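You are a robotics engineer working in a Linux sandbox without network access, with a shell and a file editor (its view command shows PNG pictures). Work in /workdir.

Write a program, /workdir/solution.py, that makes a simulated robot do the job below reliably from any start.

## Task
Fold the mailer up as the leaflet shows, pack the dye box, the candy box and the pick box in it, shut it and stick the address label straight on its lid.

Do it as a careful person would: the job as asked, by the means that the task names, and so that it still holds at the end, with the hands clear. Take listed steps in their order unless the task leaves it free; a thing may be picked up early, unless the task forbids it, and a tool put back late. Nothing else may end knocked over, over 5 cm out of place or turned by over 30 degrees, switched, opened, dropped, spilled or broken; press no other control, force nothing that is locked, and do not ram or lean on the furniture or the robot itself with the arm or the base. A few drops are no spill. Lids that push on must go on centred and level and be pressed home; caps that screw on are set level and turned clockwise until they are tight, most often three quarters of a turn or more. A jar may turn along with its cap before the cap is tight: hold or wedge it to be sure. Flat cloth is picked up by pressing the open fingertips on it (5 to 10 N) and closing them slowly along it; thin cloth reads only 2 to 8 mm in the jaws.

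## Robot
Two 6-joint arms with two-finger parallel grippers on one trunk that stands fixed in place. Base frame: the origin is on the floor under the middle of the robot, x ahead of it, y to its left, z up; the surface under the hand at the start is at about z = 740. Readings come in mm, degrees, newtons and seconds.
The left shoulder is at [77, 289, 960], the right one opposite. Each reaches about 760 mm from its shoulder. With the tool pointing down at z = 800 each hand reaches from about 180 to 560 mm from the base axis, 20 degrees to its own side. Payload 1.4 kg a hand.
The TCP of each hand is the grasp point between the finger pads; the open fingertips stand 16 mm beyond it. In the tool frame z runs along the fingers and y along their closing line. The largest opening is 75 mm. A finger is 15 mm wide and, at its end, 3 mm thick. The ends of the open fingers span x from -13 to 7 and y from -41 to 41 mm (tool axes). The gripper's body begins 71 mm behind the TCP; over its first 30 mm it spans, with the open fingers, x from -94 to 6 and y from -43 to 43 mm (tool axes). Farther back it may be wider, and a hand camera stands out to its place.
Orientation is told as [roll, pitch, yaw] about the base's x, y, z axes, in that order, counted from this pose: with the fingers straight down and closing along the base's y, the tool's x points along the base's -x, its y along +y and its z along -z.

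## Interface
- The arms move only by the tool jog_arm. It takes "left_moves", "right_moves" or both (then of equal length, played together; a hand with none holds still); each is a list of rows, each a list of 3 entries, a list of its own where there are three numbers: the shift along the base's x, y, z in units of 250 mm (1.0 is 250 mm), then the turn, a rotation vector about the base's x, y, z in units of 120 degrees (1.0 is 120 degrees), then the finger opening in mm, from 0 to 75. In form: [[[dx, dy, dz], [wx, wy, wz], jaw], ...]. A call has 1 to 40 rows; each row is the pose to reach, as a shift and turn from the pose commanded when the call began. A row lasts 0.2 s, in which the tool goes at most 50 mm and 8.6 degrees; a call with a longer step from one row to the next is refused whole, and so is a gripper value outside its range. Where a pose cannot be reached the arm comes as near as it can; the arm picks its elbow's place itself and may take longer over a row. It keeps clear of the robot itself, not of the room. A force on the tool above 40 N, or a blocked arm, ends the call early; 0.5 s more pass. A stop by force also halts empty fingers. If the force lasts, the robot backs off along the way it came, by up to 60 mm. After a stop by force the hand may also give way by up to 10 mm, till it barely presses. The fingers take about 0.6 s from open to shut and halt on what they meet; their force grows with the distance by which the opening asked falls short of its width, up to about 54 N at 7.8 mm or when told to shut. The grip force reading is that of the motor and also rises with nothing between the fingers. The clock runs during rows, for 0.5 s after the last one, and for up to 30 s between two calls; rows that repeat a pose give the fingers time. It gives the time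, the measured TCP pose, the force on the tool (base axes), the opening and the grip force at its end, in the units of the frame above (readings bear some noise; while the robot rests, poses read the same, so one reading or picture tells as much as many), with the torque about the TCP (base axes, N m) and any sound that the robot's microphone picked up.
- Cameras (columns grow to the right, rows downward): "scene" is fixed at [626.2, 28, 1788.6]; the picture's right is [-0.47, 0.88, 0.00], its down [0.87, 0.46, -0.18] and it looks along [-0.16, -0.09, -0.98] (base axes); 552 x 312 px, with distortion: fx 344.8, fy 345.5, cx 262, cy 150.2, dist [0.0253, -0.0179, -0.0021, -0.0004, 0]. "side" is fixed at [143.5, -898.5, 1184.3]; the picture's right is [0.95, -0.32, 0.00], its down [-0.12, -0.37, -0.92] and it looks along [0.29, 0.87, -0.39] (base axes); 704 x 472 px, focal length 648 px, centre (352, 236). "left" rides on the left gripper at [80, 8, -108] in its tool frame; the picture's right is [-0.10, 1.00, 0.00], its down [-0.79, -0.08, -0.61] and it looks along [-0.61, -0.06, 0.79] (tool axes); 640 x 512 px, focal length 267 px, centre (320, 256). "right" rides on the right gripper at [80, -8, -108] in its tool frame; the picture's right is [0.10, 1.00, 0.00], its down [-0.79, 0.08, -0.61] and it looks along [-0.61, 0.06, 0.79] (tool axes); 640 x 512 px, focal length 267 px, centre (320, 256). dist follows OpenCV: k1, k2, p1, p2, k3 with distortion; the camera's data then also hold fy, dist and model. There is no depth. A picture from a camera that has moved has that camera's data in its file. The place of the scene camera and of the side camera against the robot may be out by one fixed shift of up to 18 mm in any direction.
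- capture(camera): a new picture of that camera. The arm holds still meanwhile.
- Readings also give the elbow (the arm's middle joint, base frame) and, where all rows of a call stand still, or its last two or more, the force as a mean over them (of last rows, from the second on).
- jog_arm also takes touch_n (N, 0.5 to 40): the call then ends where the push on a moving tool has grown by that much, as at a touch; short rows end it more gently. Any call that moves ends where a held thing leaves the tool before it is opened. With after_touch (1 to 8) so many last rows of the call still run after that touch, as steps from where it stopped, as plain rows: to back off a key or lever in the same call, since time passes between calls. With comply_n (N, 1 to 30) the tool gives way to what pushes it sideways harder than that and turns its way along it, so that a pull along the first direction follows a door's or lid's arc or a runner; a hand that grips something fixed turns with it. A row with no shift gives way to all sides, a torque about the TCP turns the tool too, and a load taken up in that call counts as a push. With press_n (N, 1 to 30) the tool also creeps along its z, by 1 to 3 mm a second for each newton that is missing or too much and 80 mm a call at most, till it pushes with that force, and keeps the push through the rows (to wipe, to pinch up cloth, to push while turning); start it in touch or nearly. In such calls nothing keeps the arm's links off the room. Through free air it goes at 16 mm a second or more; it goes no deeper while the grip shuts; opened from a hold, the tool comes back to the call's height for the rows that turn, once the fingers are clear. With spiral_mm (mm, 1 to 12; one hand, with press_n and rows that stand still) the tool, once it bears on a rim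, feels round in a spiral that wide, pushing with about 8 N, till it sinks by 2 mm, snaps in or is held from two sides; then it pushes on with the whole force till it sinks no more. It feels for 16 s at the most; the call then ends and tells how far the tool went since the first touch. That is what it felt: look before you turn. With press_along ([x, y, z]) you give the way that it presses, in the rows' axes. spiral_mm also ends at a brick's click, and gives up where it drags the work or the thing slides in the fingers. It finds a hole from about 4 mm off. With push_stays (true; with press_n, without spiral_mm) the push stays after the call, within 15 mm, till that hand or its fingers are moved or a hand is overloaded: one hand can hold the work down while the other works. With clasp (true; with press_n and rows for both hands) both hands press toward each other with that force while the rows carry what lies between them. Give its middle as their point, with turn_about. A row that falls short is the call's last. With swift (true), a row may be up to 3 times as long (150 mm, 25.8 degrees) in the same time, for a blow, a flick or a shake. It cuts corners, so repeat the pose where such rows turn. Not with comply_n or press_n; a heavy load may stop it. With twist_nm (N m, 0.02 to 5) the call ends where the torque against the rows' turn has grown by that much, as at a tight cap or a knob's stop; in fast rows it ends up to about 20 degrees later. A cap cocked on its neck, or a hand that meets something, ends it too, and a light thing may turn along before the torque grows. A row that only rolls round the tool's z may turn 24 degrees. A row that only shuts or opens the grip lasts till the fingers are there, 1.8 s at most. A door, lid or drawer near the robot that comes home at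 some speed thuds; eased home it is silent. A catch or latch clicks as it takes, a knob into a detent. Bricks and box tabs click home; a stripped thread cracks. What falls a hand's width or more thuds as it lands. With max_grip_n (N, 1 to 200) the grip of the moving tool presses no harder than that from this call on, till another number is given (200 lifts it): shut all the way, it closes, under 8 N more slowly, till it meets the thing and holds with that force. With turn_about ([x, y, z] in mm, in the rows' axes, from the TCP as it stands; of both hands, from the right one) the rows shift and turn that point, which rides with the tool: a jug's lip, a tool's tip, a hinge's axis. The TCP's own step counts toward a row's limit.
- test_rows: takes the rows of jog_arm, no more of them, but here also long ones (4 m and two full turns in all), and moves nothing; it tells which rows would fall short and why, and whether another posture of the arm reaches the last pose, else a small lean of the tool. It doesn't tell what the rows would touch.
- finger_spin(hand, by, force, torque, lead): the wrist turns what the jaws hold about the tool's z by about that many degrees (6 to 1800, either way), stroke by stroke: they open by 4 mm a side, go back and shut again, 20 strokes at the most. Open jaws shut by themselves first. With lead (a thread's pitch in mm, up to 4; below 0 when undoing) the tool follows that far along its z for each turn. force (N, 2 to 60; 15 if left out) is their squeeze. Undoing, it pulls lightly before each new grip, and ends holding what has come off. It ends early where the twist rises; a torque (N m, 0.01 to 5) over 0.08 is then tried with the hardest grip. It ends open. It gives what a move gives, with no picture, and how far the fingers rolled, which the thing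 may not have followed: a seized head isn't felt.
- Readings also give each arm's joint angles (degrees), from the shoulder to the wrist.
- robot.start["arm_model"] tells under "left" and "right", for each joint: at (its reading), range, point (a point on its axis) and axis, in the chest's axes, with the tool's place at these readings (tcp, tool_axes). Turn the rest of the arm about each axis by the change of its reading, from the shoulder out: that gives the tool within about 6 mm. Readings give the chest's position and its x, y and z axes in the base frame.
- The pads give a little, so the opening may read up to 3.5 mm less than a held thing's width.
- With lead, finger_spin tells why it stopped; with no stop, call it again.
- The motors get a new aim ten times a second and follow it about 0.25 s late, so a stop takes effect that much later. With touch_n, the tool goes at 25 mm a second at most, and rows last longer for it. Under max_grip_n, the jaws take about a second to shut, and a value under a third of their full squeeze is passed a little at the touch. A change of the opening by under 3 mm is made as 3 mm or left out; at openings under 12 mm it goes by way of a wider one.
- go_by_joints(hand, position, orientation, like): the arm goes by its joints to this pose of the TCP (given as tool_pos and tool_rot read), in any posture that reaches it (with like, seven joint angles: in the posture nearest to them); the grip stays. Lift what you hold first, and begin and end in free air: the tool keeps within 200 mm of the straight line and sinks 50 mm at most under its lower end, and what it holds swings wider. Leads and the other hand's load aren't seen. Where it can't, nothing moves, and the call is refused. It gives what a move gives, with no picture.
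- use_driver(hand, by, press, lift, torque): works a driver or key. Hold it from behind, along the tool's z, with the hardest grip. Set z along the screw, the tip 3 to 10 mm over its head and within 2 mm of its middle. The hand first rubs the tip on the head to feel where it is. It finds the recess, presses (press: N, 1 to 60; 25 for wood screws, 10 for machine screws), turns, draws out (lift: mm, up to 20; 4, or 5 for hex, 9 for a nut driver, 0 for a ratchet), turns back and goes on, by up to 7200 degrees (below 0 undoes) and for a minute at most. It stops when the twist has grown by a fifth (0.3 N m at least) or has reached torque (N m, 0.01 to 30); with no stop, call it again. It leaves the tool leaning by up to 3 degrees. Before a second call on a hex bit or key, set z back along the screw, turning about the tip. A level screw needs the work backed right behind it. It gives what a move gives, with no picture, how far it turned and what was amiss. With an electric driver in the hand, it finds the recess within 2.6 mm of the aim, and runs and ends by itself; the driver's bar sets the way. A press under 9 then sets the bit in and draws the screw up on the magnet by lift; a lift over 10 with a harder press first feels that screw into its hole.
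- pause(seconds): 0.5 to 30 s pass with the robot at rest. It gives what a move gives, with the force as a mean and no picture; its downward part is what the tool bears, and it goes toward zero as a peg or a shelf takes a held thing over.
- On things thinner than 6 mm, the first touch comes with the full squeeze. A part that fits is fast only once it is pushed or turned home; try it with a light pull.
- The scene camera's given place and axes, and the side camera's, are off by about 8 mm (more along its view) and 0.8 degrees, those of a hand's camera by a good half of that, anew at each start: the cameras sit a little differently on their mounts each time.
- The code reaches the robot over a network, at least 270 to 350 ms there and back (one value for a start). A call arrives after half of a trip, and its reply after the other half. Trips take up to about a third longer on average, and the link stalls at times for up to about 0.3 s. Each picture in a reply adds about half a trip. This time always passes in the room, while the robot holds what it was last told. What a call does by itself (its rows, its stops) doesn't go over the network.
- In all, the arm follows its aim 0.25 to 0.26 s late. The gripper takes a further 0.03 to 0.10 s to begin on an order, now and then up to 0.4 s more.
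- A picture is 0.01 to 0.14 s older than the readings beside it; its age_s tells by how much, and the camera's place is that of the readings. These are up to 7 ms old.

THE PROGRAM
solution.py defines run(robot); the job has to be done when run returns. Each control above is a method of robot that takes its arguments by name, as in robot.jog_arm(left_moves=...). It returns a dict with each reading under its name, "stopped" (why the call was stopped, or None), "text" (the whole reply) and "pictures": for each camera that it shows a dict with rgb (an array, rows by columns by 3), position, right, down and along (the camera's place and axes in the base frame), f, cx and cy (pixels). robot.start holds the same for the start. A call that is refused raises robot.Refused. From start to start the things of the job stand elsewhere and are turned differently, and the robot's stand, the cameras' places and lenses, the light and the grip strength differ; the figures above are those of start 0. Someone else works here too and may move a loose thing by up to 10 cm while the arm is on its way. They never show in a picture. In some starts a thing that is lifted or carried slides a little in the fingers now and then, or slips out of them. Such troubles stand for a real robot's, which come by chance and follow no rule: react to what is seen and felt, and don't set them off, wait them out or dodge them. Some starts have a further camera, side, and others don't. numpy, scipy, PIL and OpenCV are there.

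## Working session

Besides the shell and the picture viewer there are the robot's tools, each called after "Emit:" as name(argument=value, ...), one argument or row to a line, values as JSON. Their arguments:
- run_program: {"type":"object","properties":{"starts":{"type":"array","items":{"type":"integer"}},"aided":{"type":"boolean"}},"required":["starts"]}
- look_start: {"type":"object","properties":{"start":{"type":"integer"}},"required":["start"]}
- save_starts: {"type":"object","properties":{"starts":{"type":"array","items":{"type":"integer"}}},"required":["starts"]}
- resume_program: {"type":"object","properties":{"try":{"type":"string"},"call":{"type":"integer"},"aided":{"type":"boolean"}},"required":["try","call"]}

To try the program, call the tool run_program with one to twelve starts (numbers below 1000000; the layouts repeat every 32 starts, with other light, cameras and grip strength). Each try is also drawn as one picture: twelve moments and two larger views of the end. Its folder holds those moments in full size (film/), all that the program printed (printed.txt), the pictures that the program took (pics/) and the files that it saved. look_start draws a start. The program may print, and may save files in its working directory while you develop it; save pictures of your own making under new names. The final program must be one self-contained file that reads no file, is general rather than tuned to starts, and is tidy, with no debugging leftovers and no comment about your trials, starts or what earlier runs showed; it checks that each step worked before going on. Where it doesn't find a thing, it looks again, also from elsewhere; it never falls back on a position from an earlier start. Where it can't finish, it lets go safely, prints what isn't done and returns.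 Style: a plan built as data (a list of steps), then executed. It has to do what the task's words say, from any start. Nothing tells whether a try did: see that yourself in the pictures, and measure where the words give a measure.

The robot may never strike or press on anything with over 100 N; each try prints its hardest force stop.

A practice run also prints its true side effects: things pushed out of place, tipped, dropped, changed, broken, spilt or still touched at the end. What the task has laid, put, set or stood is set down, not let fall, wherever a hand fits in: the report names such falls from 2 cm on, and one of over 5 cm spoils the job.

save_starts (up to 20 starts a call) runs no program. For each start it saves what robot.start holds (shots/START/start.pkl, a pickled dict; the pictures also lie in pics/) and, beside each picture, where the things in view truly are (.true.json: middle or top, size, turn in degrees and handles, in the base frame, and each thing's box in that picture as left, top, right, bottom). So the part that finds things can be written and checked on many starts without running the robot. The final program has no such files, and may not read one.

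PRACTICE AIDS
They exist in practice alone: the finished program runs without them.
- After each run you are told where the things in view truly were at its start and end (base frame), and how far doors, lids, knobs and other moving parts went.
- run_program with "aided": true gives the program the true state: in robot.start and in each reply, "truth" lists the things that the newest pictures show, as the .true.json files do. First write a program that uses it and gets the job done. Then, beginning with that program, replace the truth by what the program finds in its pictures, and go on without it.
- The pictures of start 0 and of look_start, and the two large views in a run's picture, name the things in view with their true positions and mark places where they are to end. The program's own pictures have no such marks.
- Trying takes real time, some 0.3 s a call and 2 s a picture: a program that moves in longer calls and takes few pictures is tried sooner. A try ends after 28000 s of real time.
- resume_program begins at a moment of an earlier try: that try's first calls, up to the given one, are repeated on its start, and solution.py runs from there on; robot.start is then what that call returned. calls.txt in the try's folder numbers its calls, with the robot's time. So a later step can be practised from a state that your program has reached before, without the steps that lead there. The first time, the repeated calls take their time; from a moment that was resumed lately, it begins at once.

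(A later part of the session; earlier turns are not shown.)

```bash
cd /workdir; cat src/b_arm.py src/c_mailer.py
```

```text
# ---------------------------------------------------------------- arms

TIP = 16.0                                              # fingertips beyond the TCP
WRIST = vec(44, 0, 166.3)                               # the TCP from the wrist, in tool axes
CAMERA_PITCH = 37.7
DOWN = (0, 0, -1)
LEVEL = np.diag([-1.0, 1.0, -1.0])                      # tool axes at roll, pitch, yaw = 0
PLAIN = vec((0, -1, 0), (-1, 0, 0), (0, 0, -1))         # the same in a frame at a yaw of -90
JOINT_RANGE = vec((-148, 173), (-88, 118), (22, 175), (-88, 88), (2, 178), (-118, 118))
STIFFNESS = vec(320, 320, 320, 36, 15, 12)              # N m per radian
SAG = vec(0, 1.5, 0.8, 3.1, 8.0, 1.7)                   # bend beyond the readings, per metre of the hand's lever
FINGER = ((16, -5.5, 2), (-6, -29, 5.5), (-28, -56, 14), (-44, -94, 23), (-55, -94, 24.5))  # z, least x, thickness


def forward(side, angles):
    """TCP, tool axes, joint points and joint axes of the left (side 1) or right (side -1) arm."""
    y = 300 * side
    points = vec((60, y, 960), (80, y, 960), (80, y, 1224), (20, y, 1469), (20, y, 1543), (20, y, 1543))
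    axes = vec((0, 0, -side), (0, 1, 0), (0, 1, 0), (0, 1, 0), (-side, 0, 0), (0, 1, 0))
    turn, shift = UPRIGHT, np.zeros(3)
    for i, angle in enumerate(angles):
        step = rotation(axes[i] * angle)
        placed = turn @ points[i] + shift
        axes[i], turn = turn @ axes[i], turn @ step
        shift, points[i] = placed - turn @ points[i], placed
    return turn @ vec(64, 133.7 * side, 1543) + shift, turn @ vec((1, 0, 0), (0, 0, -side), (0, side, 0)), points, axes


def inverse(side, position, axes):
    """Joint angles for a tool pose, or None beyond the arm's length."""
    wx, wy, wz = (position - axes @ WRIST - (60, 300 * side, 960)).tolist()
    (xx, yx, zx), (xy, yy, zy), (xz, yz, zz) = axes.tolist()
    swing = math.atan2(wy, wx)
    cos, sin = math.cos(swing), math.sin(swing)
    pitch = math.atan2(zx * cos + zy * sin, zz) % math.tau
    out, up = math.hypot(wx, wy) - 20 - 74 * math.sin(pitch), wz - 74 * math.cos(pitch)
    upper, fore = 264, math.hypot(60, 245)
    bend = (out ** 2 + up ** 2 - upper ** 2 - fore ** 2) / (2 * upper * fore)
    if abs(bend) > 1:
        return None
    bend = math.acos(bend)
    shoulder = math.atan2(out, up) - math.atan2(fore * math.sin(bend), upper + fore * math.cos(bend))
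    elbow = bend + math.atan2(60, 245)
    tilt = math.acos(max(-1, min(1, side * (zx * sin - zy * cos))))
    a, b, c = cos * math.cos(pitch), sin * math.cos(pitch), -math.sin(pitch)
    roll = side * math.atan2(a * yx + b * yy + c * yz, a * xx + b * xy + c * xz)
    return np.degrees((-side * swing, shoulder, elbow, pitch - shoulder - elbow, tilt, roll))


def leeway(side, position, axes):
    """How far the joints stay within their ranges."""
    angles = inverse(side, position, axes)
    if angles is None:
        return -60.0
    return min((angles - JOINT_RANGE[:, 0]).min(), (JOINT_RANGE[:, 1] - angles).min())


def within_reach(side, position, axes):
    """The pose itself, or the nearest one pitched or rolled about the fingertips that the arm reaches."""
    if leeway(side, position, axes) > 0.5:
        return position, axes
    tip = position + TIP * axes[:, 2]
    across = vec(300 * side - tip[1], tip[0] - 60, 0)
    for angle, axis, sign in itertools.product(range(1, 50), (across / np.linalg.norm(across), axes[:, 2]), (1, -1)):
        turned = rotation(axis * angle * sign) @ axes
        if leeway(side, tip - TIP * turned[:, 2], turned) > 0.5:
            return tip - TIP * turned[:, 2], turned
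    raise Trouble("a pose is out of reach")


def levers(side, angles, point=None):
    """Joint torques in N m per newton at a point, or else at the hand's centre of mass."""
    position, axes, points, joint_axes = forward(side, angles)
    point = position - axes @ (30, 0, 85) if point is None else point
    return np.cross(joint_axes, (point - points) / 1000)


class Calibration:
    """How an arm truly stands: shift and turn of its base, joint offsets, shift and turn of its camera."""
    USUAL = vec(1.8, 0, -1, 0, -1, 0, 0, 0.2, 0.1, 0.1, 0, 0, 0, 0, 0, 0, 0, 0)
    SPREAD = vec(9, 2.5, 1, 0.35, 0.5, 0.4, 0.5, 0.5, 0.4, 1.9, 1.6, 2.8, 3, 3.5, 12, 0.4, 0.4, 0.4)

    def __init__(self, side, values=USUAL):
        self.side, self.values, self.offsets = side, values, values[6:12]
        self.mount = np.r_[ry(-CAMERA_PITCH) @ values[12:15], values[15:]]
        shoulder = vec(60, 300 * side, 960)
        self.turn = rotation(values[3:6])
        self.shift = values[:3] + shoulder - self.turn @ shoulder

    def bend(self, angles):
        return self.offsets + SAG * (levers(self.side, angles) @ DOWN)

    def true_pose(self, angles):
        """TCP, tool axes and joint points at these joint readings."""
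        position, axes, points, _ = forward(self.side, angles + self.bend(angles))
        return self.turn @ position + self.shift, self.turn @ axes, points @ self.turn.T + self.shift

    def readings(self, position, axes):
        """The joint readings at which the tool truly has this pose, or a near one."""
        angles = inverse(self.side, *within_reach(self.side, self.turn.T @ (position - self.shift), self.turn.T @ axes))
        return angles - self.bend(angles)

    def camera_pose(self, view):
        """Where the hand's camera truly was for a picture."""
        (read, read_axes), (position, axes, _) = forward(self.side, view.angles)[:2], self.true_pose(view.angles)
        position = position + axes @ (read_axes.T @ (view.given.position - read) + self.mount[:3])
        return position, axes @ rotation(self.mount[3:]) @ read_axes.T @ view.given.axes

    def fingertip_pixels(self, view):
        """Where the open fingertips show in a picture."""
        position, axes = forward(self.side, view.angles)[:2]
        camera = view.given.moved(np.r_[axes @ self.mount[:3], axes @ self.mount[3:]])
        return camera.project(corners((6,), (-39.2, 39.2), (15.5,)) @ axes.T + position)


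def gripper_parts(jaw):
    """The gripper as convex sets of points in tool axes: finger pieces, body, motor and camera."""
    parts = [np.vstack([corners((x, 6.5), (sign * jaw / 2, sign * (jaw / 2 + thick)), (z,)) for z, x, thick in pair])
             for pair in zip(FINGER, FINGER[1:]) for sign in (1, -1)]
    motor = vec(*[(*(30 * polar(angle) - (44, 0)), z) for angle in range(0, 360, 45) for z in (-81, -205)])
    return parts + [corners((-94, 7), (-43, 43), (-53, -81)), motor, corners((-15, 108), (-20, 20), (-106, -140))]


def gap(points, side, position, axes, jaw):
    """How far the gripper and the wrist's motor are from the nearest of these points; negative if one is within them."""
    half = max(43, jaw / 2 + 24)
    middles = vec((-11, 0, 5), (-25, 0, -17), (-44, 0, -54), (-44, 0, -160), (46, 0, -123))
    sizes = vec((18, jaw / 2 + 6, 11), (32, jaw / 2 + 14, 11), (51, half, 27), (30, 30, 80), (62, 20, 17))
    wrist = position - axes @ WRIST
    out = np.cross(axes[:, 2], (300 * side - wrist[1], wrist[0] - 60, 0))
    out /= np.linalg.norm(out)
    motor = np.abs((points - wrist - 52 * out) @ np.c_[out, axes[:, 2], np.cross(out, axes[:, 2])]) - (52, 33, 33)
    beyond = np.vstack([motor, *(np.abs((points - position) @ axes - middles[:, None]) - sizes[:, None])])
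    return (np.linalg.norm(np.maximum(beyond, 0), axis=1) + np.minimum(beyond.max(axis=1), 0)).min()


def between(start, end, step, turn_step):
    """Evenly spaced poses after one pose up to another."""
    shift, turn = end[0] - start[0], rotation_vector(end[1] @ start[1].T)
    count = math.ceil(max(np.linalg.norm(shift) / step, np.linalg.norm(turn) / turn_step, 1e-6))
    return [(start[0] + share * shift, rotation(share * turn) @ start[1]) for share in np.arange(1, count + 1) / count]


@dataclass
class Spot:
    """A pose of the hand, given by where a fingertip is."""
    tip: tuple
    turn: np.ndarray = None     # from fingers down, closing along u
    jaw: float = 0
    push: tuple = (0, 0, 0)     # force that the tip is to exert
    finger: int = 0             # which tip: 0 midway; unturned, 1 is the outer and -1 the inner one
    grip: float = None          # opening to ask for, where the card is to keep the fingers at jaw

    def __post_init__(self):
        self.tip = np.array(self.tip, float)
        self.turn = UPRIGHT if self.turn is None else self.turn

    def shifted(self, u=0, v=0, z=0):
        return replace(self, tip=self.tip + (u, v, z))

    def backed(self, distance):
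        """The same pose, drawn back along the fingers."""
        return replace(self, tip=self.tip + distance * self.turn[:, 2])

    def centred(self):
        """The same pose, given by the point between the fingertips."""
        return replace(self, tip=self.tip - self.turn[:, 0] * self.finger * self.jaw / 2, finger=0)

    def raised(self):
        """Higher by as much as a leaning fingertip's corner hangs below its middle."""
        return self.shifted(z=6 * abs(self.turn[2, 1]))

    def pressing(self, force):
        return replace(self, push=(0, 0, -force))

    def opened(self, jaw):
        return replace(self, jaw=jaw, grip=None)


class Hand:
    """One arm. It keeps track of its commanded pose and allows for the give of its joints."""

    def __init__(self, rig, name, frame):
        self.rig, self.name, self.frame = rig, name, frame
        self.side = 1 if name == "left" else -1
        self.mirror = np.diag([-self.side, 1.0, 1.0])
        self.calibration, self.wood = Calibration(self.side), None
        self.aim, self.jaw = self.reading(), min(75.0, self.opening)

    @property
    def other(self):
        return self.rig.right if self.side == 1 else self.rig.left

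    @property
    def opening(self):
        return self.rig.last[self.name + "_opening"]

    @contextmanager
    def working_in(self, frame):
        usual, self.frame = self.frame, frame
        try:
            yield
        finally:
            self.frame = usual

    def reading(self):
        turn = Rotation.from_euler("xyz", self.rig.last[self.name + "_tool_rot"], degrees=True).as_matrix()
        return vec(*self.rig.last[self.name + "_tool_pos"]), turn @ LEVEL

    def angles(self):
        return inverse(self.side, *self.reading())

    def true_pose(self):
        return self.calibration.true_pose(self.angles())

    def spot(self, finger=0):
        """Where the hand is now, in its frame."""
        position, axes = self.true_pose()[:2]
        turn = self.mirror @ self.frame.axes.T @ axes @ np.diag([1, -self.side, 1]) @ PLAIN.T
        tip = self.mirror @ self.frame.to_local(position) + turn @ vec(finger * self.opening / 2, 0, -TIP)
        return Spot(tip, turn, self.opening, finger=finger, grip=self.jaw)

    def pose(self, spot, frame=None):
        """TCP and tool axes for a spot."""
        frame = frame or self.frame
        centre = spot.tip - spot.turn @ vec(spot.finger * spot.jaw / 2, 0, -TIP)
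        axes = frame.axes @ self.mirror @ spot.turn @ PLAIN @ np.diag([1, -self.side, 1])
        return frame.to_base(self.mirror @ centre), axes

    def leeway(self, spots, frame=None):
        return min(leeway(self.side, *self.pose(spot, frame)) for spot in spots)

    def command(self, spot, frame=None):
        """The pose and opening to command so that the hand comes to the spot and pushes as it says."""
        frame = frame or self.frame
        angles = self.calibration.readings(*self.pose(spot, frame))
        position, axes = forward(self.side, angles)[:2]
        tip = position + axes @ (0, self.side * spot.finger * spot.jaw / 2, TIP)
        torque = levers(self.side, angles, tip) @ frame.axes @ self.mirror @ spot.push
        position, axes = forward(self.side, angles + np.degrees(torque / STIFFNESS))[:2]
        return position, axes, spot.jaw if spot.grip is None else spot.grip

    def push(self):
        """The force that the fingertips exert, from how far the joints trail their command."""
        position, axes = self.reading()
        angles, aimed = self.angles(), inverse(self.side, *within_reach(self.side, *self.aim))
        weight = 1 / vec(1, 1, 1, 0.15, 0.1, 0.1)
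        lever = levers(self.side, angles, position + TIP * axes[:, 2]) * weight[:, None]
        force = np.linalg.lstsq(lever, np.radians(aimed - angles) * STIFFNESS * weight, rcond=None)[0]
        return self.mirror @ self.frame.axes.T @ force

    def go(self, *spots, **options):
        return self.follow([self.command(spot) for spot in spots], **options)

    def risk(self, pose, jaw, obstacles):
        """Grows as a pose comes near to obstacles or to the ends of the joints' ranges."""
        return max(0, 25 - gap(obstacles, self.side, *pose, jaw)) ** 2 + 30 * max(0, 2 - leeway(self.side, *pose))

    def travel(self, spot, speed=240, rest=0):
        """Goes to a spot through free air, over or round the mailer and the other hand."""
        mailer, obstacles = self.rig.mailer, self.rig.obstacles(self)
        start, goal, jaw = self.true_pose()[:2], self.pose(spot), max(spot.jaw, self.opening)

        def moved(pose, height, out=-np.inf, front=np.inf):
            u, v, z = self.mirror @ mailer.to_local(pose[0])
            return mailer.to_base(self.mirror @ (max(u, out), min(v, front), max(z, height))), pose[1]

        def cost(way):
            legs = list(zip([start] + way, way + [goal]))
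            if max(np.linalg.norm(rotation_vector(a[1] @ b[1].T)) for a, b in legs) > 160:
                return np.inf
            return sum(self.risk(pose, jaw, obstacles) + 3 for leg in legs for pose in between(*leg, 30, 12))

        end = self.command(spot)
        halfway = forward(self.side, (self.angles() + self.calibration.readings(*goal)) / 2)[1]
        ways = [[], [((start[0] + goal[0]) / 2, halfway)]]
        for height in (120, 200, 260):
            first, last = moved(start, height), moved(goal, height)
            ways += [[first], [last], [first, last], [first, ((first[0] + last[0]) / 2, halfway), last],
                     [first, moved(start, height, 290), moved(goal, height, 290), last]]
            ways += [[first, (moved(start, height, 280, -50)[0], axes), last] for axes in (start[1], goal[1], halfway)]
        vias = [(*forward(self.side, self.calibration.readings(*pose))[:2], self.jaw) for pose in min(ways, key=cost)]
        self.follow(vias + [end], speed=speed, rest=rest)

    def grip(self, jaw, rest=3, **options):
        return self.follow([(*self.aim, jaw)], rest=rest, **options)

    def nudge(self, shift, **options):
        return self.follow([(self.aim[0] + shift, self.aim[1], self.jaw)], **options)

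    def follow(self, goals, speed=200, spin=40, rest=0, **options):
        """Moves through commanded poses, then stands still for so many rows. Returns what was heard."""
        rows = [(*within_reach(self.side, *pose), goal[2])
                for start, goal in zip([self.aim] + goals, goals) for pose in between(start, goal, speed / 5, spin / 5)]
        rows += rows[-1:] * rest
        heard = ""
        while rows:
            done = self.send(rows[:40], options)
            rows, heard = rows[done:], heard + str(self.rig.last.get("heard") or "")
        return heard

    def send(self, rows, options):
        """One jog call. Returns how many of the rows are done."""
        start, start_axes = self.aim
        moves = [[((position - start) / 250).tolist(), (rotation_vector(axes @ start_axes.T) / 120).tolist(), float(jaw)]
                 for position, axes, jaw in rows]
        reply = self.rig.call("jog_arm", **{self.name + "_moves": moves}, **options)
        stopped = str(reply["stopped"] or "")
        row = re.search(r"row (\d+)", stopped)
        done = min(max(int(row.group(1)), 1), len(rows)) if row else len(rows)
        position, axes, self.jaw = rows[done - 1]
        if "press_n" in options:
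            height = self.reading()[0][2] - max(0, reply[self.name + "_contact_force"][2]) / 2
            position = vec(*position[:2], height)
        self.aim = self.reading() if "now the measured" in stopped else (position, axes)
        if stopped and "left the tool" not in stopped:
            self.aim = self.reading()
            raise Trouble(f"the {self.name} hand was stopped: {stopped}")
        return done

    def miss(self, spot, speed=60):
        """Goes to a spot in free air. Returns how far the joints' friction keeps the tip from it."""
        self.go(spot, speed=speed, rest=2)
        return np.clip(spot.tip - self.spot(spot.finger).tip, -7, 7)

    def settle(self, spot):
        """Lowers the fingertips till they press as the spot says. Returns how much higher than the spot that is."""
        height, touch = 3.0, [spot.pressing(0).shifted(z=-3)] * 2
        for _ in range(4):
            self.go(*touch, spot.shifted(z=height), speed=30, rest=1)
            excess, touch = spot.push[2] - self.push()[2] - 3, []
            if abs(excess) < 3:
                break
            height += np.clip(excess / 4, -3, 3)
        return height

    def pinch(self, spot, **options):
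        """Shuts the fingers on card."""
        self.go(spot, rest=4, max_grip_n=200, **options)
        if self.opening < 1:
            raise Trouble(f"the {self.name} hand missed the card")

    def swing(self, spots, force, frames=itertools.repeat(None), **options):
        """Moves on from the first spot through the others while it presses the work down on the table."""
        goals = [self.command(spot, frame) for spot, frame in zip(spots, frames)]
        sunk = vec(0, 0, self.aim[0][2] - goals[0][0][2])
        return self.follow([(position + sunk, axes, jaw) for position, axes, jaw in goals[1:]], speed=60, spin=25,
                           press_n=force, press_along=DOWN, **options)

    def leave(self, jaw=24, distance=90):
        """Lets go and draws back along the fingers."""
        self.grip(jaw, max_grip_n=200)
        self.nudge(-distance * self.aim[1][:, 2], speed=150, rest=1)
        self.anchor()

    def anchor(self):
        """Makes the commanded pose certain again after pressing. The hand has to be in free air."""
        position, axes = self.reading()
        angles = Rotation.from_matrix(axes @ LEVEL).as_euler("xyz", degrees=True)
        self.rig.call("go_by_joints", hand=self.name, position=position.tolist(), orientation=angles.tolist(),
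                      like=self.rig.last[self.name + "_joint angles"])
        self.aim = position, axes


# ---------------------------------------------------------------- the mailer

HALF = 1.4      # half the card's thickness; the hinges lie this high


def mirrored(outline):
    return [(-u, v) for u, v in outline[::-1]]


def both_halves(outline):
    return outline + mirrored(outline)


class Panel:
    """A piece of the blank, as it lies flat: its hinge, its outline and points along that outline."""

    def __init__(self, parent, hinge, axis, outline):
        self.parent, self.hinge, self.axis = parent, vec(*hinge, HALF), vec(*axis, 0)
        self.outline = vec(*[(u, v, HALF) for u, v in outline])
        points, tangents = [], []
        for start, end in zip(self.outline, np.roll(self.outline, -1, axis=0)):
            length = np.linalg.norm(end - start)
            count = max(1, int(length / 5))
            points += [start + (end - start) * (i + 0.5) / count for i in range(count)]
            tangents += [(end - start) / length] * count
        self.points, self.tangents = np.array(points), np.array(tangents)

    def contains(self, points):
        (u0, v0, _), (u1, v1, _) = self.outline.T, np.roll(self.outline, -1, axis=0).T
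        u, v = points[:, :1], points[:, 1:2]
        return (((v0 > v) != (v1 > v)) & (u < u0 + (u1 - u0) * (v - v0) / (v1 - v0 + 1e-9))).sum(axis=1) % 2 == 1


def cut_blank():
    ear = [(100, 61.5), (149.5, 61.5), (153.5, 65.5), (153.5, 110.5), (129, 124), (100, 126.5)]
    wing = [(92.5, 131.5), (104.6, 133.6), (114.7, 138.6), (124.8, 146.1), (134.9, 156.2), (152.8, 180.8),
            (152.8, 214.5), (92.5, 236.3)]
    panels = {
        "base": Panel(None, (0, 0), (1, 0), both_halves([(103.3, -59), (103.3, 59)])),
        "front wall": Panel("base", (0, -59), (-1, 0),
                            both_halves([(3, -118.6), (7.3, -121.2), (10.3, -128.5), (100, -128.5), (100, -59)])),
        "back wall": Panel("base", (0, 59), (1, 0), both_halves([(100, 59), (100, 129.2)])),
        "lid": Panel("back wall", (0, 129.2), (1, 0), both_halves([(92.5, 129.2), (92.5, 243.6)])),
        "tuck flap": Panel("lid", (0, 243.6), (1, 0),
                           both_halves([(88.7, 243.6), (88.7, 287), (86, 296), (79, 303.5), (70, 306.6)])),
    }
    for side, sign in (("right", 1), ("left", -1)):
        for name, parent, hinge, outline in (
                ("outer wall", "base", 103.3, [(103.3, -59.2), (173.3, -59.2), (173.3, 59.2), (103.3, 59.2)]),
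                ("wall top", side + " outer wall", 173.3, [(173.3, -56), (180.1, -55.7), (180.1, 55.7), (173.3, 56)]),
                ("inner wall", side + " wall top", 180.1, [(180.1, -55.7), (247.3, -53), (247.3, 53), (180.1, 55.7)]),
                ("back ear", "back wall", 100, ear),
                ("front ear", "front wall", 100, [(u, -v) for u, v in ear[::-1]]),
                ("lid wing", "lid", 92.5, wing)):
            outline = outline if sign > 0 else mirrored(outline)
            panels[f"{side} {name}"] = Panel(parent, (sign * hinge, 0), (0, -sign), outline)
    return panels


PANELS = cut_blank()


class Mailer(Frame):
    """The mailer: the place of its base's middle and the angle of each crease (0 flat, 90 folded)."""

    def __init__(self, x=0.0, y=0.0, yaw=-90.0):
        super().__init__(x, y, yaw)
        self.angles = dict.fromkeys(PANELS, 0.0)

    def changed(self, place=None, **angles):
        other = Mailer(*(place if place is not None else (self.x, self.y, self.yaw)))
        other.angles = {**self.angles, **angles}
        return other

    def poses(self):
        """Turn and shift of each panel, from the flat blank to the base frame."""
        poses = {"base": (self.axes, self.origin)}
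        for name, panel in PANELS.items():
            if panel.parent:
                turn, shift = poses[panel.parent]
                folded = turn @ rotation(panel.axis * self.angles[name])
                poses[name] = folded, shift + (turn - folded) @ panel.hinge
        return poses

    def polygons(self):
        return [PANELS[name].outline @ turn.T + shift for name, (turn, shift) in self.poses().items()]

    def surface(self):
        """Points on the edges and the faces of the panels."""
        return dense([(polygon - polygon.mean(axis=0)) * size + polygon.mean(axis=0) for polygon in self.polygons() for size in (1, 0.4)], 40)

    def first_hit(self, eye, points):
        """Where the rays from the eye first meet card: 1 is at the points, infinite is nowhere."""
        first = np.full(len(points), np.inf)
        for name, (turn, shift) in self.poses().items():
            start, rays = (eye - shift) @ turn, (points - eye) @ turn
            share = (HALF - start[2]) / (rays[:, 2] + 1e-9)
            hit = (share > 0) & (share < first) & PANELS[name].contains(start + share[:, None] * rays)
            first[hit] = share[hit]
        return first

    def rim(self, eye, names):
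        """Points on the panels' outlines, on the face that the eye sees, and the way out across the line of sight.

        Returns each point's panel, its place on the flat blank, its place in the room and that way.
        """
        poses, parts = self.poses(), []
        for name in names:
            panel, (turn, shift) = PANELS[name], poses[name]
            face = np.sign((eye - shift) @ turn[:, 2] - HALF)
            flat = panel.points + (0, 0, HALF * face)
            placed = flat @ turn.T + shift
            out = np.cross(panel.tangents @ turn.T, eye - placed) * face
            parts.append((np.full(len(flat), name), flat, placed, out / np.linalg.norm(out, axis=1, keepdims=True)))
        return [np.concatenate(column) for column in zip(*parts)]


def with_children(names):
    """The panels that move with these creases."""
    found = []
    for name, panel in PANELS.items():
        if name in names or panel.parent in found:
            found.append(name)
    return found
```

```bash
cd /workdir; cat src/e_rig.py src/f_survey.py src/g_place.py src/z_plan.py; cat exp.py dev.py off.py
```

```text
# ---------------------------------------------------------------- the robot and its cameras

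REST = Spot((340, 0, 200))                  # in HOME
HOME = Frame(330, 0)
CAMERA = vec(0, -80, 124)                   # from the fingertips of an unturned hand
SIGHT = vec(0, 0.24, -0.97)                 # through the middle of what the gripper leaves open


def arm_solids(hand):
    """The hand and its arm as convex sets of points."""
    position, axes, joints = hand.true_pose()
    ball = np.vstack([np.eye(3), -np.eye(3), corners((-1, 1), (-1, 1), (-1, 1)) / math.sqrt(3)])
    links = [np.vstack([joints[i] + ball * radius, joints[i + 1] + ball * radius]) for i, radius in ((1, 65), (2, 55), (3, 50))]
    return [part @ axes.T + position for part in gripper_parts(hand.opening)], links


def find_fingertips(views):
    """The pixels of the two open fingertips: the dark wedges that stay the same in all of a hand's pictures."""
    brightest = np.max([view.rgb[190:270, 200:440, 0] for view in views], axis=0).astype(np.float32)
    fine = cv2.resize(brightest, None, fx=4, fy=4, interpolation=cv2.INTER_CUBIC)
    dark = fine < (np.percentile(fine, 3) + np.median(fine[:40])) / 2
    tips = []
    for first in (0, 480):
        blobs, _ = ndimage.label(dark[:, first:first + 480])
        rows, columns = np.nonzero(blobs == np.bincount(blobs[-1], minlength=2)[1:].argmax() + 1)
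        if len(rows) < 2000 or rows.min() == 0:
            return None
        tips.append((first + columns[rows < rows.min() + 6].mean(), rows.min()))
    return (vec(*tips) - 1.5) / 4 + (200, 190)


def looking_at(target, turn, distance):
    """The spot from which the hand's camera has the target in plain view."""
    return Spot(vec(*target) - turn @ (SIGHT * distance + CAMERA), turn)


class Rig:
    """The robot: its two hands, its latest readings and its cameras."""

    def __init__(self, robot, mailer):
        self.robot, self.last, self.mailer, self.clutter = robot, robot.start, mailer, np.zeros((0, 3))
        self.left, self.right = self.hands = Hand(self, "left", mailer), Hand(self, "right", mailer)

    def obstacles(self, hand):
        """Points on what a hand may run into: the mailer, the other hand and what stands on the table."""
        gripper, links = arm_solids(hand.other)
        return np.vstack([self.mailer.surface(), *gripper, dense(gripper[-3:], 40), links[-1], self.clutter])

    def call(self, control, **arguments):
        try:
            reply = getattr(self.robot, control)(**arguments)
        except self.robot.Refused as refusal:
            raise Trouble(f"{control} was refused: {refusal}") from refusal
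        self.last = reply if "left_tool_pos" in reply else self.last
        return reply

    def shoot(self, hand=None):
        """A picture from a hand's camera or the scene camera, with the robot itself left out."""
        name = hand.name if hand else "scene"
        view = View(self.call("capture", camera=name)["pictures"][name])
        if hand:
            view.side, view.wood, view.angles, view.given = hand.side, hand.wood, hand.angles(), copy.copy(view)
            view.position, view.axes = hand.calibration.camera_pose(view)
        for each in self.hands:
            gripper, links = arm_solids(each)
            if each is hand:
                view.hide(gripper[:-1], 14)
            else:
                view.hide(gripper + links, 10)
        return view

    def calibrate(self, views, blank):
        """Finds how the arms truly stand, and the blank's place, from the hands' pictures of the flat blank."""
        shots = {1: [], -1: []}
        for view in views:
            fitted, information, count = align(view, blank)
            if count > 90:
                covariance = 1.6 * np.linalg.inv(information + 1e-4 * np.eye(6)) + np.diag([0.6] * 3 + [0.08] * 3) ** 2
                shots[view.side].append((view, fitted, np.linalg.cholesky(np.linalg.inv(covariance)).T))
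        if min(map(len, shots.values())) < 4:
            raise Trouble("the hands' cameras do not see enough of the blank")
        tips = {side: find_fingertips([view for view in views if view.side == side]) for side in shots}

        def misfit(values):
            errors, turn = [], rz(values[38])
            for side, own in zip(shots, values[:36].reshape(2, 18)):
                arm = Calibration(side, Calibration.USUAL + own * Calibration.SPREAD)
                if tips[side] is not None:
                    errors.append((arm.fingertip_pixels(shots[side][0][0]) - tips[side]).ravel() / 0.6)
                for view, fitted, weight in shots[side]:
                    position, axes = arm.camera_pose(view)
                    position = blank.origin + turn.T @ (position - blank.origin - vec(*values[36:38], 0))
                    errors.append(weight @ np.r_[position - fitted.position, rotation_vector(turn.T @ axes @ fitted.axes.T)])
            return np.concatenate(errors)

        values, prior = np.zeros(39), np.diag([1.0] * 36 + [0.0] * 3)
        for scale in (100, 6, 2, 2):
            errors = misfit(values)
            slopes = np.array([(misfit(values + step) - errors) / 0.01 for step in np.eye(39) * 0.01]).T
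            weighted = slopes.T / np.sqrt(1 + (errors / scale) ** 2)
            values -= np.linalg.solve(weighted @ slopes + prior, weighted @ errors + prior @ values)
        for hand, own in zip(self.hands, values[:36].reshape(2, 18)):
            hand.calibration = Calibration(hand.side, Calibration.USUAL + own * Calibration.SPREAD)
            for view in views:
                if view.side == hand.side:
                    view.position, view.axes = hand.calibration.camera_pose(view)
        blank.put(Frame(blank.x + values[36], blank.y + values[37], blank.yaw + values[38]))


# ---------------------------------------------------------------- the job's state, and looking

TOUR = ((-30, 10, 15, 310), (0, 0, 30, 290), (0, 0, 0, 240), (0, 30, 0, 290), (45, 15, 5, 350), (60, 0, 25, 300),
        (90, 0, 0, 240), (90, 45, 0, 290), (125, 22, 12, 320))      # yaw, lean out, lean back, distance
OVERVIEWS = (((300, 240, 0), 28), ((330, -20, 0), 0))               # target in HOME, lean back
ABOVE = Spot((60, 30, 150), rx(8))
OVER_FRONT = Spot((140, 5, 170), ry(20) @ rz(90))
BEFORE = Spot((60, -110, 170), rx(30))
BESIDE = Spot((175, 10, 255), ry(52) @ rz(90))
INTO = Spot((10, -58, 150), ry(10) @ rz(90))


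def facing(hand, place):
    """A frame at a place whose v axis points away from the hand's shoulder."""
    return Frame(place.x, place.y, math.degrees(math.atan2(place.y - 300 * hand.side, place.x - 60)) - 90)


class Job:
    """The robot and all that it knows of the table."""

    def __init__(self, robot):
        self.mailer = Mailer()
        self.rig = Rig(robot, self.mailer)
        self.boxes, self.packed, self.label, self.table = {}, [], None, None

    def picture(self, hand, spot, frame=None):
        """A picture from a spot, or from a safer one near it."""
        obstacles = self.rig.obstacles(hand)
        with hand.working_in(frame or self.mailer):
            shift = min(corners((0, 30, 60), (0, -30, 30, 60), (0, -20, 30)),
                        key=lambda shift: hand.risk(hand.pose(spot.shifted(*shift)), spot.jaw, obstacles) + np.abs(shift).sum() / 2)
            hand.travel(spot.shifted(*shift), rest=2)
        return self.rig.shoot(hand)

    def picture_of(self, hand, place, height, distance):
        """A picture of something on the table, from as steeply above as the hand gets."""
        frame = Frame(place.x, place.y, np.clip(facing(hand, place).yaw, -130, -50))
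        spot = max((looking_at((0, 0, height), rx(back), distance).opened(75) for back in (-10, 0, 12, 24, 36, 48)),
                   key=lambda spot: min(hand.leeway([spot], frame), 12) + spot.turn[2, 2])
        return self.picture(hand, spot, frame)

    def look(self, hand, spot, spans=None, frame=None):
        """Finds the mailer's place anew, and the angles of the creases in spans (least and most for each)."""
        views = [self.picture(hand, spot, frame)]
        for attempt in range(3):
            seen, share = locate(views, self.mailer, spans or {}, far=attempt > 0)
            if share > 0.4:
                self.mailer.put(seen)
                self.mailer.angles = seen.angles
                return
            if attempt:
                views = [self.picture(hand, spot.shifted(30, -20, 60), frame)]
        raise Trouble("the mailer is not to be found")

    def angle(self, crease):
        return self.mailer.angles[crease]


def rest(hand, jaw=None):
    """Takes the hand up and out to its own side."""
    with hand.working_in(HOME):
        spot = REST.opened(hand.jaw if jaw is None else jaw)
        if np.linalg.norm(hand.spot().tip - spot.tip) > 15 or spot.jaw != hand.jaw:
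            hand.travel(spot)


def survey(job):
    """Finds the blank, calibrates the arms on it from all round, and finds the other things."""
    rig, views = job.rig, []
    for hand in rig.hands:
        rest(hand, 75)
        views += [job.picture(hand, looking_at(target, rx(back), 370).opened(75), HOME) for target, back in OVERVIEWS]
        rest(hand)
    middle = find_blank(views + [rig.shoot()])[0].to_base((0, 50, 0))
    centre = Frame(np.clip(middle[0], 370, 470), np.clip(middle[1], -120, 60))
    for hand in rig.hands:
        spots = [looking_at((50, 0, 0), rx(back) @ ry(out) @ rz(yaw), distance).opened(75) for yaw, out, back, distance in TOUR]
        views += [job.picture(hand, spot, centre) for spot in spots if hand.leeway([spot], centre) > 1]
        rest(hand)
    blank, score = find_blank(views)
    if score < 0.5:
        raise Trouble("the blank is not to be found")
    rig.calibrate(views, blank)
    job.mailer.put(blank)
    for hand in rig.hands:
        own = [view for view in views if view.side == hand.side]
        hand.wood = wood_colour(own, blank)
        for view in own:
            view.wood = hand.wood
    chart = Chart((TRUNK - 20, 850), (blank.y - 480, blank.y + 480))
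    job.boxes, job.label = {name: find_box(views, name, chart) for name in BOXES}, find_label(views, chart)
    if job.label is None or None in job.boxes.values():
        raise Trouble("the boxes and the label are not all to be found")
    job.table = Table(views, blank, job.boxes, job.label)
    rig.clutter = job.table.clutter()


# ---------------------------------------------------------------- choosing places

LOCAL = Frame(0, 0, 0)
SLAB = vec(174, TABLE + 120)    # the arms keep off the robot's foot up to this edge: x and z


def clearance(beside, above):
    """The least distance from a block, of points that are so far beside it and above it; negative within it."""
    return (np.hypot(np.maximum(beside, 0), np.maximum(above, 0)) + np.minimum(np.maximum(beside, above), 0)).min()


class Demand:
    """What some work asks of a place: that the hands reach its spots, and room for them and for what they work on."""

    def __init__(self, job, spots, body, foot, avoid=None, obstacles=None):
        self.table, self.body, self.obstacles = job.table, body, obstacles
        self.avoid = avoid or job.table.clear_of([box_outline(*box) for box in job.boxes.items()])
        self.poses = [(hand.side, *hand.pose(spot, LOCAL)) for hand, spot in spots]
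        hands = np.vstack([np.vstack(gripper_parts(spot.jaw)) @ axes.T + position - LOCAL.origin
                           for (_, spot), (_, position, axes) in zip(spots, self.poses)])
        self.hands = hands[hands[:, 2] < max(150, hands[:, 2].min() + 1)]
        self.low = np.vstack([points[points[:, 2] < BOX_HEIGHT + 20] for points in (body, hands)])
        self.foot = np.vstack([foot, hands[hands[:, 2] < 6]])

    def margins(self, place):
        """How much there is to spare, in degrees of the joints' ranges or in units of 4 mm."""
        axes, shift, table = place.axes, vec(place.x, place.y, 0), self.table
        reach = min(leeway(side, axes @ position + shift, axes @ turn) for side, position, turn in self.poses)
        body, hands, low, foot = map(place.to_base, (self.body, self.hands, self.low, self.foot))
        lengths = (clearance(table.room(hands), self.hands[:, 2] - CLUTTER), table.room(body).min() + 8,
                   clearance(self.avoid(low), self.low[:, 2] - BOX_HEIGHT) + 8, table.inset(foot).min() + 8,
                   table.inset(body).min() + 110, clearance(*(hands[:, ::2] - SLAB).T))
        if self.obstacles is not None:
            lengths += (min(gap(self.obstacles, side, axes @ position + shift, axes @ turn, 70) for side, position, turn in self.poses),)
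        return np.r_[reach, vec(*lengths) / 4]

    def cost(self, place):
        margins = self.margins(place)
        return float((np.maximum(0, 8 - margins) ** 2 + 40 * np.maximum(0, 2 - margins)).sum())


def mailer_demand(job, spots, mailer=None, avoid=None):
    body = dense((mailer or job.mailer).changed((0, 0, 0)).polygons()) - LOCAL.origin
    return Demand(job, spots, body[body[:, 2] < CLUTTER + 10], rectangle(200, 90, shift=14), avoid)


def best_station(job, demand, near):
    """The best place for the mailer, facing the robot and not needlessly far from a given one."""
    def score(values):
        place = Frame(*values)
        return -demand.cost(place) - (place.distance(near) / 60) ** 2 - ((place.yaw + 90) / 8) ** 2

    grid = corners(job.table.front + np.arange(50, 300, 25), range(-150, 151, 30), range(-126, -53, 12))
    return Frame(*climb(score, max(grid, key=score), (12, 15, 6))[0])


def blend(keys, step=15):
    """Places along a way through these (x, y, yaw), about so many mm or a third as many degrees apart."""
    legs = [np.linspace(a, b, 2 + int(np.abs((b - a) * (1, 1, 3)).max() / step))[1:] for a, b in zip(keys, keys[1:])]
    return np.vstack(legs)


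def route(job, goal):
    """A way for the flat blank to a place, turning about its middle where there is most room."""
    middle, mailer = vec(0, 63, 0), job.mailer
    outline = (dense([panel.outline for panel in PANELS.values()], 25) - middle) @ (1, 1j, 0)
    start, end = mailer.to_base(middle)[:2], goal.to_base(middle)[:2]
    short = wrap(goal.yaw - mailer.yaw)

    def cost(way):
        points = (way[:, :2] @ (1, 1j))[:, None] + np.exp(1j * np.radians(way[:, 2:])) * outline
        points = np.dstack([points.real, points.imag])
        tight = np.maximum(0, 25 - job.table.room(points).min(axis=1))
        overhang = np.maximum(0, -20 - job.table.inset(points).min(axis=1))
        return tight.max() ** 2 + (tight ** 2).sum() / 20 + overhang.max() ** 2 / 100 + 3 * len(way)

    vias = [(start + end) / 2, *(end + corners(range(-120, 41, 20), range(-150, 151, 30)))]
    ways = [blend([vec(*start, mailer.yaw), vec(*via, mailer.yaw + share * turn),
                   vec(*via, mailer.yaw + (1 - share) * turn), vec(*end, mailer.yaw + turn)])
            for turn in (short, short - math.copysign(360, short)) if abs(turn) < 230 for via in vias for share in (0, 0.25, 0.5)]
    return [Frame(*(way[:2] - (rz(way[2]) @ middle)[:2]), wrap(way[2])) for way in min(ways, key=cost)]


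def carry(job, hand, spot, way):
    """Takes the mailer along a way by the hold that the hand has on it."""
    if way:
        goals = [hand.command(spot.shifted(z=3), place) for place in [job.mailer] + way]
        job.mailer.put(way[-1])
        hand.follow(goals + [hand.command(spot)], speed=80, spin=25, rest=1)


def way_to_station(job, spots):
    """The way to a better place for the work at these spots; empty if the present one will do."""
    demand, mailer = mailer_demand(job, spots), job.mailer
    goal = best_station(job, demand, mailer)
    if demand.cost(mailer) < demand.cost(goal) + 6:
        return []
    return [Frame(*values) for values in blend([vec(mailer.x, mailer.y, mailer.yaw), vec(goal.x, goal.y, goal.yaw)], 30)]


# ---------------------------------------------------------------- the plan

PLAN = [
    ("look round", survey, ()),
    ("lay the blank out", lay_out, ()),
    ("fold the right back ear", fold_back_ear, ("right",)),
    ("crease the right inner wall", crease_inner_wall, ("right",)),
    ("fold the left back ear", fold_back_ear, ("left",)),
    ("crease the left inner wall", crease_inner_wall, ("left",)),
    ("crease the front wall", crease_front_wall, ()),
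    ("fold the front wall", fold_front_wall, ()),
    ("fold the right front ear", fold_front_ear, ("right",)),
    ("fold the left front ear", fold_front_ear, ("left",)),
    ("raise the back wall", raise_back_wall, ()),
    ("roll the right wall", fold_right_wall, ()),
    ("roll the left wall", fold_left_wall, ()),
    ("pack the pick box", pack_box, ("pick box",)),
    ("pack the candy box", pack_box, ("candy box",)),
    ("pack the dye box", pack_box, ("dye box",)),
    ("fold the right wing", fold_wing, ("right",)),
    ("fold the left wing", fold_wing, ("left",)),
    ("fold the tuck flap", fold_flap, ()),
    ("shut the lid", shut_lid, ()),
    ("take the label", take_label, ()),
    ("stick the label on", stick_label, ()),
    ("press the label down", press_label, ()),
]


def let_go(job):
    """Opens the fingers a little and takes both hands up, clear of the work."""
    for hand in job.rig.hands:
        for _ in range(3):
            try:
                hand.aim = hand.reading()
                hand.nudge((0, 0, 4), speed=20, max_grip_n=200)
                hand.leave(min(75, hand.opening + 28), np.clip(180 - hand.spot().tip[2], 1, 70))
                rest(hand)
                break
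            except Trouble as trouble:
                print(f"While letting go: {trouble}")


def perform(job, title, action, arguments, attempts=3):
    """Does one step of the plan, and begins it anew if it goes wrong. Tells whether it is done."""
    for _ in range(attempts):
        try:
            action(job, *[getattr(job.rig, argument, argument) for argument in arguments])
            return True
        except Trouble as trouble:
            print(f"Could not {title}: {trouble}")
            let_go(job)
    return False


def run(robot):
    job = Job(robot)
    for index, step in enumerate(PLAN):
        if not perform(job, *step):
            print("Not done:", ", ".join(title for title, _, _ in PLAN[index:]))
            return
import dev,job,traceback
from dev import *
WATCH={'shut_lid':('side',),'take_label':('side','hand'),'stick_label':('side','hand'),'fold_flap':('side',),'press_home':('side',)}
_follow=Hand.follow
def follow(hand,*a,**k):
    heard=_follow(hand,*a,**k);st=[f for f in traceback.extract_stack() if f.filename.endswith('job.py')]
    names=[f.name for f in st]
    for f in st:
        if f.name in WATCH and not {'rest','look','held_by_front','picture'}&set(names):
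            j=J[0];n0=len(PICS)
            tell(j,' %s:%d %s'%(f.name,f.lineno,hand.name[0]),hand,[hand.name if c=='hand' else c for c in WATCH[f.name]],{'press_home':('top',),'take_label':(),'stick_label':()}.get(f.name,('lid','flap')))
            if 'label' in f.name: print('      L',T['address label']['centre'],T['address label']['yaw'])
    return heard
Hand.follow=follow
def run(robot): dev.main(robot,override=True,attempts=1,verbose=True)
"""development wrapper: logging and truth (not part of the final program)"""
import sys,pickle,time,traceback,os,glob,re
sys.path.insert(0,'/workdir')
import numpy as np
import job
from job import *
np.set_printoptions(precision=1,suppress=True,linewidth=200)
T={};NOW={};PICS=[];MOVES=[];LOOKS=[];N=[0];J=[None];CFG=dict(override=False,last=99,verbose=False,attempts=2)
RUN=os.path.basename(os.getcwd());START=int(RUN.split('start')[-1].split('_')[0]) if 'start' in RUN else -1
def short(n): return ''.join(w[0] for w in n.split()).upper()
_call=Rig.call
def call(self,control,**a):
    N[0]+=1
    r=_call(self,control,**a)
    read={k:v for k,v in self.last.items() if k not in('pictures','truth','text')}
    if control=='capture':
        NOW.clear()
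        for t in r.get('truth') or []: T[t['name']]=NOW[t['name']]=t
        PICS.append(dict(cam=a['camera'],pic={k:v for k,v in r['pictures'][a['camera']].items() if k!='rgb'},read=read,n=N[0],truth=r.get('truth'),
                         png=cv2.imencode('.png',r['pictures'][a['camera']]['rgb'])[1],mailer=copy.deepcopy(J[0].mailer) if J[0] else None))
    else: MOVES.append(dict(n=N[0],control=control,kw={k:v for k,v in a.items() if not k.endswith('moves')},read=read,aim={h.name:h.aim for h in self.hands},
                            where=[f.name+':%d'%f.lineno for f in traceback.extract_stack()[-8:-1] if f.filename.endswith('job.py')]))
    if r.get('heard') and 'click' not in r['heard']: print('   heard',N[0],r['heard'][:60])
    return r
Rig.call=call
def true_angles(src=None): return {k[7:]:t['now'] for k,t in (src or NOW).items() if k.startswith('mailer ') and 'now' in t}
_locate=job.locate
def locate(views,mailer,spans,*a,**k):
    t0=time.process_time();seen,share=_locate(views,mailer,spans,*a,**k);tr=true_angles()
    LOOKS.append(dict(pic=len(PICS)-1,prior=copy.deepcopy(mailer),spans=spans,args=(a,k),seen=copy.deepcopy(seen),share=share,cpu=time.process_time()-t0))
    bad=[n for n in spans if n in tr and abs(tr[n]-seen.angles[n])>5]
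    if bad or share<.55 or CFG['verbose']: print('   look',len(PICS)-1,'n',N[0],'share %.2f'%share,' '.join('%s %.0f/%.0f'%(short(n),seen.angles[n],tr.get(n,np.nan)) for n in spans))
    if CFG['override']:
        for n in bad: seen.angles[n]=tr[n]
    return seen,share
job.locate=locate
_let_go=job.let_go
def let_go(j):
    print('   n',N[0],[f.name+':%d'%f.lineno for f in traceback.extract_tb(sys.exc_info()[2])][1:4])
    try: j.rig.call('capture',camera='scene')
    except Trouble: pass
    _let_go(j)
job.let_go=let_go
def save(**k):
    j=J[0];pickle.dump(dict(pics=PICS,moves=MOVES,looks=LOOKS,cal={h.name:h.calibration.values for h in j.rig.hands},wood={h.name:h.wood for h in j.rig.hands},**k),open('log.pkl','wb'))
def keep(j,i):
    robot,last=j.rig.robot,j.rig.last;j.rig.robot=None;j.rig.last={k:v for k,v in last.items() if k not in('pictures','truth')}
    os.makedirs('/workdir/states',exist_ok=True)
    pickle.dump((j,i,N[0],T),open('/workdir/states/%s_%02d_%d_%.1f.pkl'%(RUN,i,N[0],last['time']),'wb'));j.rig.robot,j.rig.last=robot,last
def restore(robot):
    t=robot.start['time'];c=[]
    for f in glob.glob('/workdir/states/*_start%d_*.pkl'%START):
        c.append((abs(float(f[:-4].split('_')[-1])-t),f))
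    f=min(c)[1];j,i,N[0],tt=pickle.load(open(f,'rb'));T.update(tt);j.rig.robot,j.rig.last=robot,robot.start
    print('resumed',os.path.basename(f),'dt %.1f'%min(c)[0]);return j,i
def state(j):
    m=j.mailer;t=T.get('mailer');s='M %.0f,%.0f,%.0f'%(m.x,m.y,m.yaw)
    if t: s+=' d%.0f,%.0f,%.0f'%(m.x-t['centre'][0],m.y-t['centre'][1],wrap(m.yaw-t['yaw']))
    return s
def main(robot,**cfg):
    CFG.update(cfg);first=0
    if robot.start['time']>1: j,first=restore(robot)
    else: j=Job(robot)
    J[0]=j;old=true_angles(T) if T else {};t0=time.time()
    try:
        for i,step in list(enumerate(PLAN))[first:CFG['last']+1]:
            if i>first: keep(j,i)
            if not perform(j,*step,attempts=CFG['attempts']): raise RuntimeError('step')
            new=true_angles(T) if T else {}
            print(i,step[1].__name__,'n%d t%.0f'%(N[0],j.rig.last['time']),state(j),' '.join('%s=%.0f'%(short(k),v) for k,v in new.items() if abs(v-old.get(k,0))>3));old=new
        keep(j,i+1)
    except Exception as e:
        print('FAILED',i,'n',N[0],repr(e)[:250],[f.name+':%d'%f.lineno for f in traceback.extract_tb(e.__traceback__)][2:])
    for c in ('scene','side'):
        try: j.rig.call('capture',camera=c)
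        except Trouble: pass
    print('end',state(j),' '.join('%s=%.0f'%(short(k),v) for k,v in true_angles(T).items() if abs(v)>3),'real %.0f'%(time.time()-t0));save()
def tell(j,tag,hand=None,cams=('side','scene'),only=None):
    a={}
    for c in cams:
        try: j.rig.call('capture',camera=c);a.update(true_angles())
        except Trouble: pass
    s=''
    if hand:
        sp=hand.spot();s='tip %s jaw %.1f F %s'%(sp.tip.round(1),hand.opening,vec(*j.rig.last[hand.name+'_contact_force']).round())
    t=T['mailer'];print(tag,'p%d'%(len(PICS)-1),s,'M',t['centre'],t['yaw'],' '.join('%s=%.0f'%(short(k),v) for k,v in sorted(a.items()) if abs(v)>3 and (only is None or any(o in k for o in only))))
"""offline helpers (development only)"""
import sys,pickle,glob,time
sys.path.insert(0,'/workdir')
import numpy as np,cv2,job,truths
from job import *
from montage import montage
np.set_printoptions(precision=1,suppress=True,linewidth=200)
class Fake:
    class Refused(Exception): pass
    def __init__(s,read): s.start=read
    def capture(s,camera): return {**s.p['read'],'pictures':{camera:{'rgb':rgb(s.p),**s.p['pic']}}}
def rgb(p): return cv2.imdecode(p['png'],1) if 'png' in p else p['pic']['rgb']
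def load(run): return pickle.load(open(glob.glob('/workdir/runs/%s/log.pkl'%run)[0],'rb'))
def rig_of(L=None,m=None,cal=True):
    read=L['pics'][0]['read'] if L else pickle.load(open('/workdir/shots/28/start.pkl','rb'))
    rig=Rig(Fake(read),m or Mailer())
    if L and 'cal' in L and cal:
        for h in rig.hands: h.calibration=Calibration(h.side,L['cal'][h.name]);h.wood=L.get('wood',{}).get(h.name)
    return rig
def view_of(rig,p):
    rig.robot.p=p;return rig.shoot(getattr(rig,p['cam'],None))
def true_blank(s):
    t=truths.truth(s%32)['mailer'];return Mailer(*t['centre'][:2],t['yaw'])
def drawn(view,polys,col=(0,255,255),im=None,s=1):
    if im is None:
        im=view.rgb[...,::-1].copy();im[view.open==0]//=2;im=cv2.resize(im,None,fx=s,fy=s,interpolation=cv2.INTER_CUBIC)
    for p in polys:
        o=view.outline(p)
        if len(o): cv2.polylines(im,[(((o+.5)*s-.5)*8).astype(np.int32)],True,col,1,cv2.LINE_AA,3)
    return im
def survey108(s):
    L=load('108_start%d'%s);L['cal'],b=pickle.load(open('/workdir/v/cal108.pkl','rb'))[s];b=Mailer(*b);rig=rig_of(L,b)
    return rig,b,[view_of(rig,p) for p in L['pics'] if p['cam']!='scene']
def state(run,i):
    j,i,n,T=pickle.load(open(glob.glob('/workdir/states/%s_%02d_*.pkl'%(run,i))[0],'rb'));j.rig.robot=Fake(j.rig.last);return j
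def angles(p): return {t['name'][7:]:t['now'] for t in p['truth'] or [] if t['name'].startswith('mailer ') and 'now' in t}
def moves(run,a,b,hand=None):
    """print the calls a..b: fingertip in the mailer's frame, push, opening"""
    L=load(run);rig=rig_of(L);ms=L['moves']
    for k,m in enumerate(ms):
        if a<=m['n']<=b:
            looks=[l for l in L['looks'] if L['pics'][l['pic']]['n']<m['n']]
            fr=looks[-1]['seen'] if looks else HOME;rig.last=m['read'];nxt=ms[min(k+1,len(ms)-1)];s=''
            for h in rig.hands:
                moved=k==0 or np.abs(vec(*m['read'][h.name+'_tool_pos'])-ms[k-1]['read'][h.name+'_tool_pos']).max()>.5 or abs(m['read'][h.name+'_opening']-ms[k-1]['read'][h.name+'_opening'])>.5
                if (hand is None and moved) or h.name==hand:
                    h.frame=fr;h.aim=nxt['aim'][h.name];sp=h.spot()
                    s+=' %s tip %s jaw %.1f push %s F %s'%(h.name[0],sp.tip.round(1),h.opening,h.push().round(),vec(*m['read'][h.name+'_contact_force']).round())
            print(m['n'],'%.0f'%m['read']['time'],[w for w in m['where'] if w.split(':')[0] not in('go','follow','send','call')][-1],s,m['read'].get('heard') or '',str(m['read']['stopped'] or '')[:40])
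def show_looks(run,pics,out='v/a.png',cols=2,scale=.8):
    L=load(run);rig=rig_of(L);ims=[]
    for i in pics:
        p=L['pics'][i];v=view_of(rig,p);ls=[l for l in L['looks'] if l['pic']==i]
        ims.append(drawn(v,(ls[0]['seen'] if ls else p['mailer']).polygons()) if p['cam'] in('left','right') else v.rgb[...,::-1].copy())
    montage(ims,cols,out,scale,['%d n%d %s'%(i,L['pics'][i]['n'],L['pics'][i]['cam']) for i in pics])
def looks(run):
    L=load(run)
    print(' | '.join('%d n%d %.2f '%(l['pic'],L['pics'][l['pic']]['n'],l['share'])+' '.join('%s %.0f/%.0f'%(''.join(w[0] for w in n.split()),l['seen'].angles[n],angles(L['pics'][l['pic']]).get(n,np.nan)) for n in l['spans']) for l in L['looks']))
```

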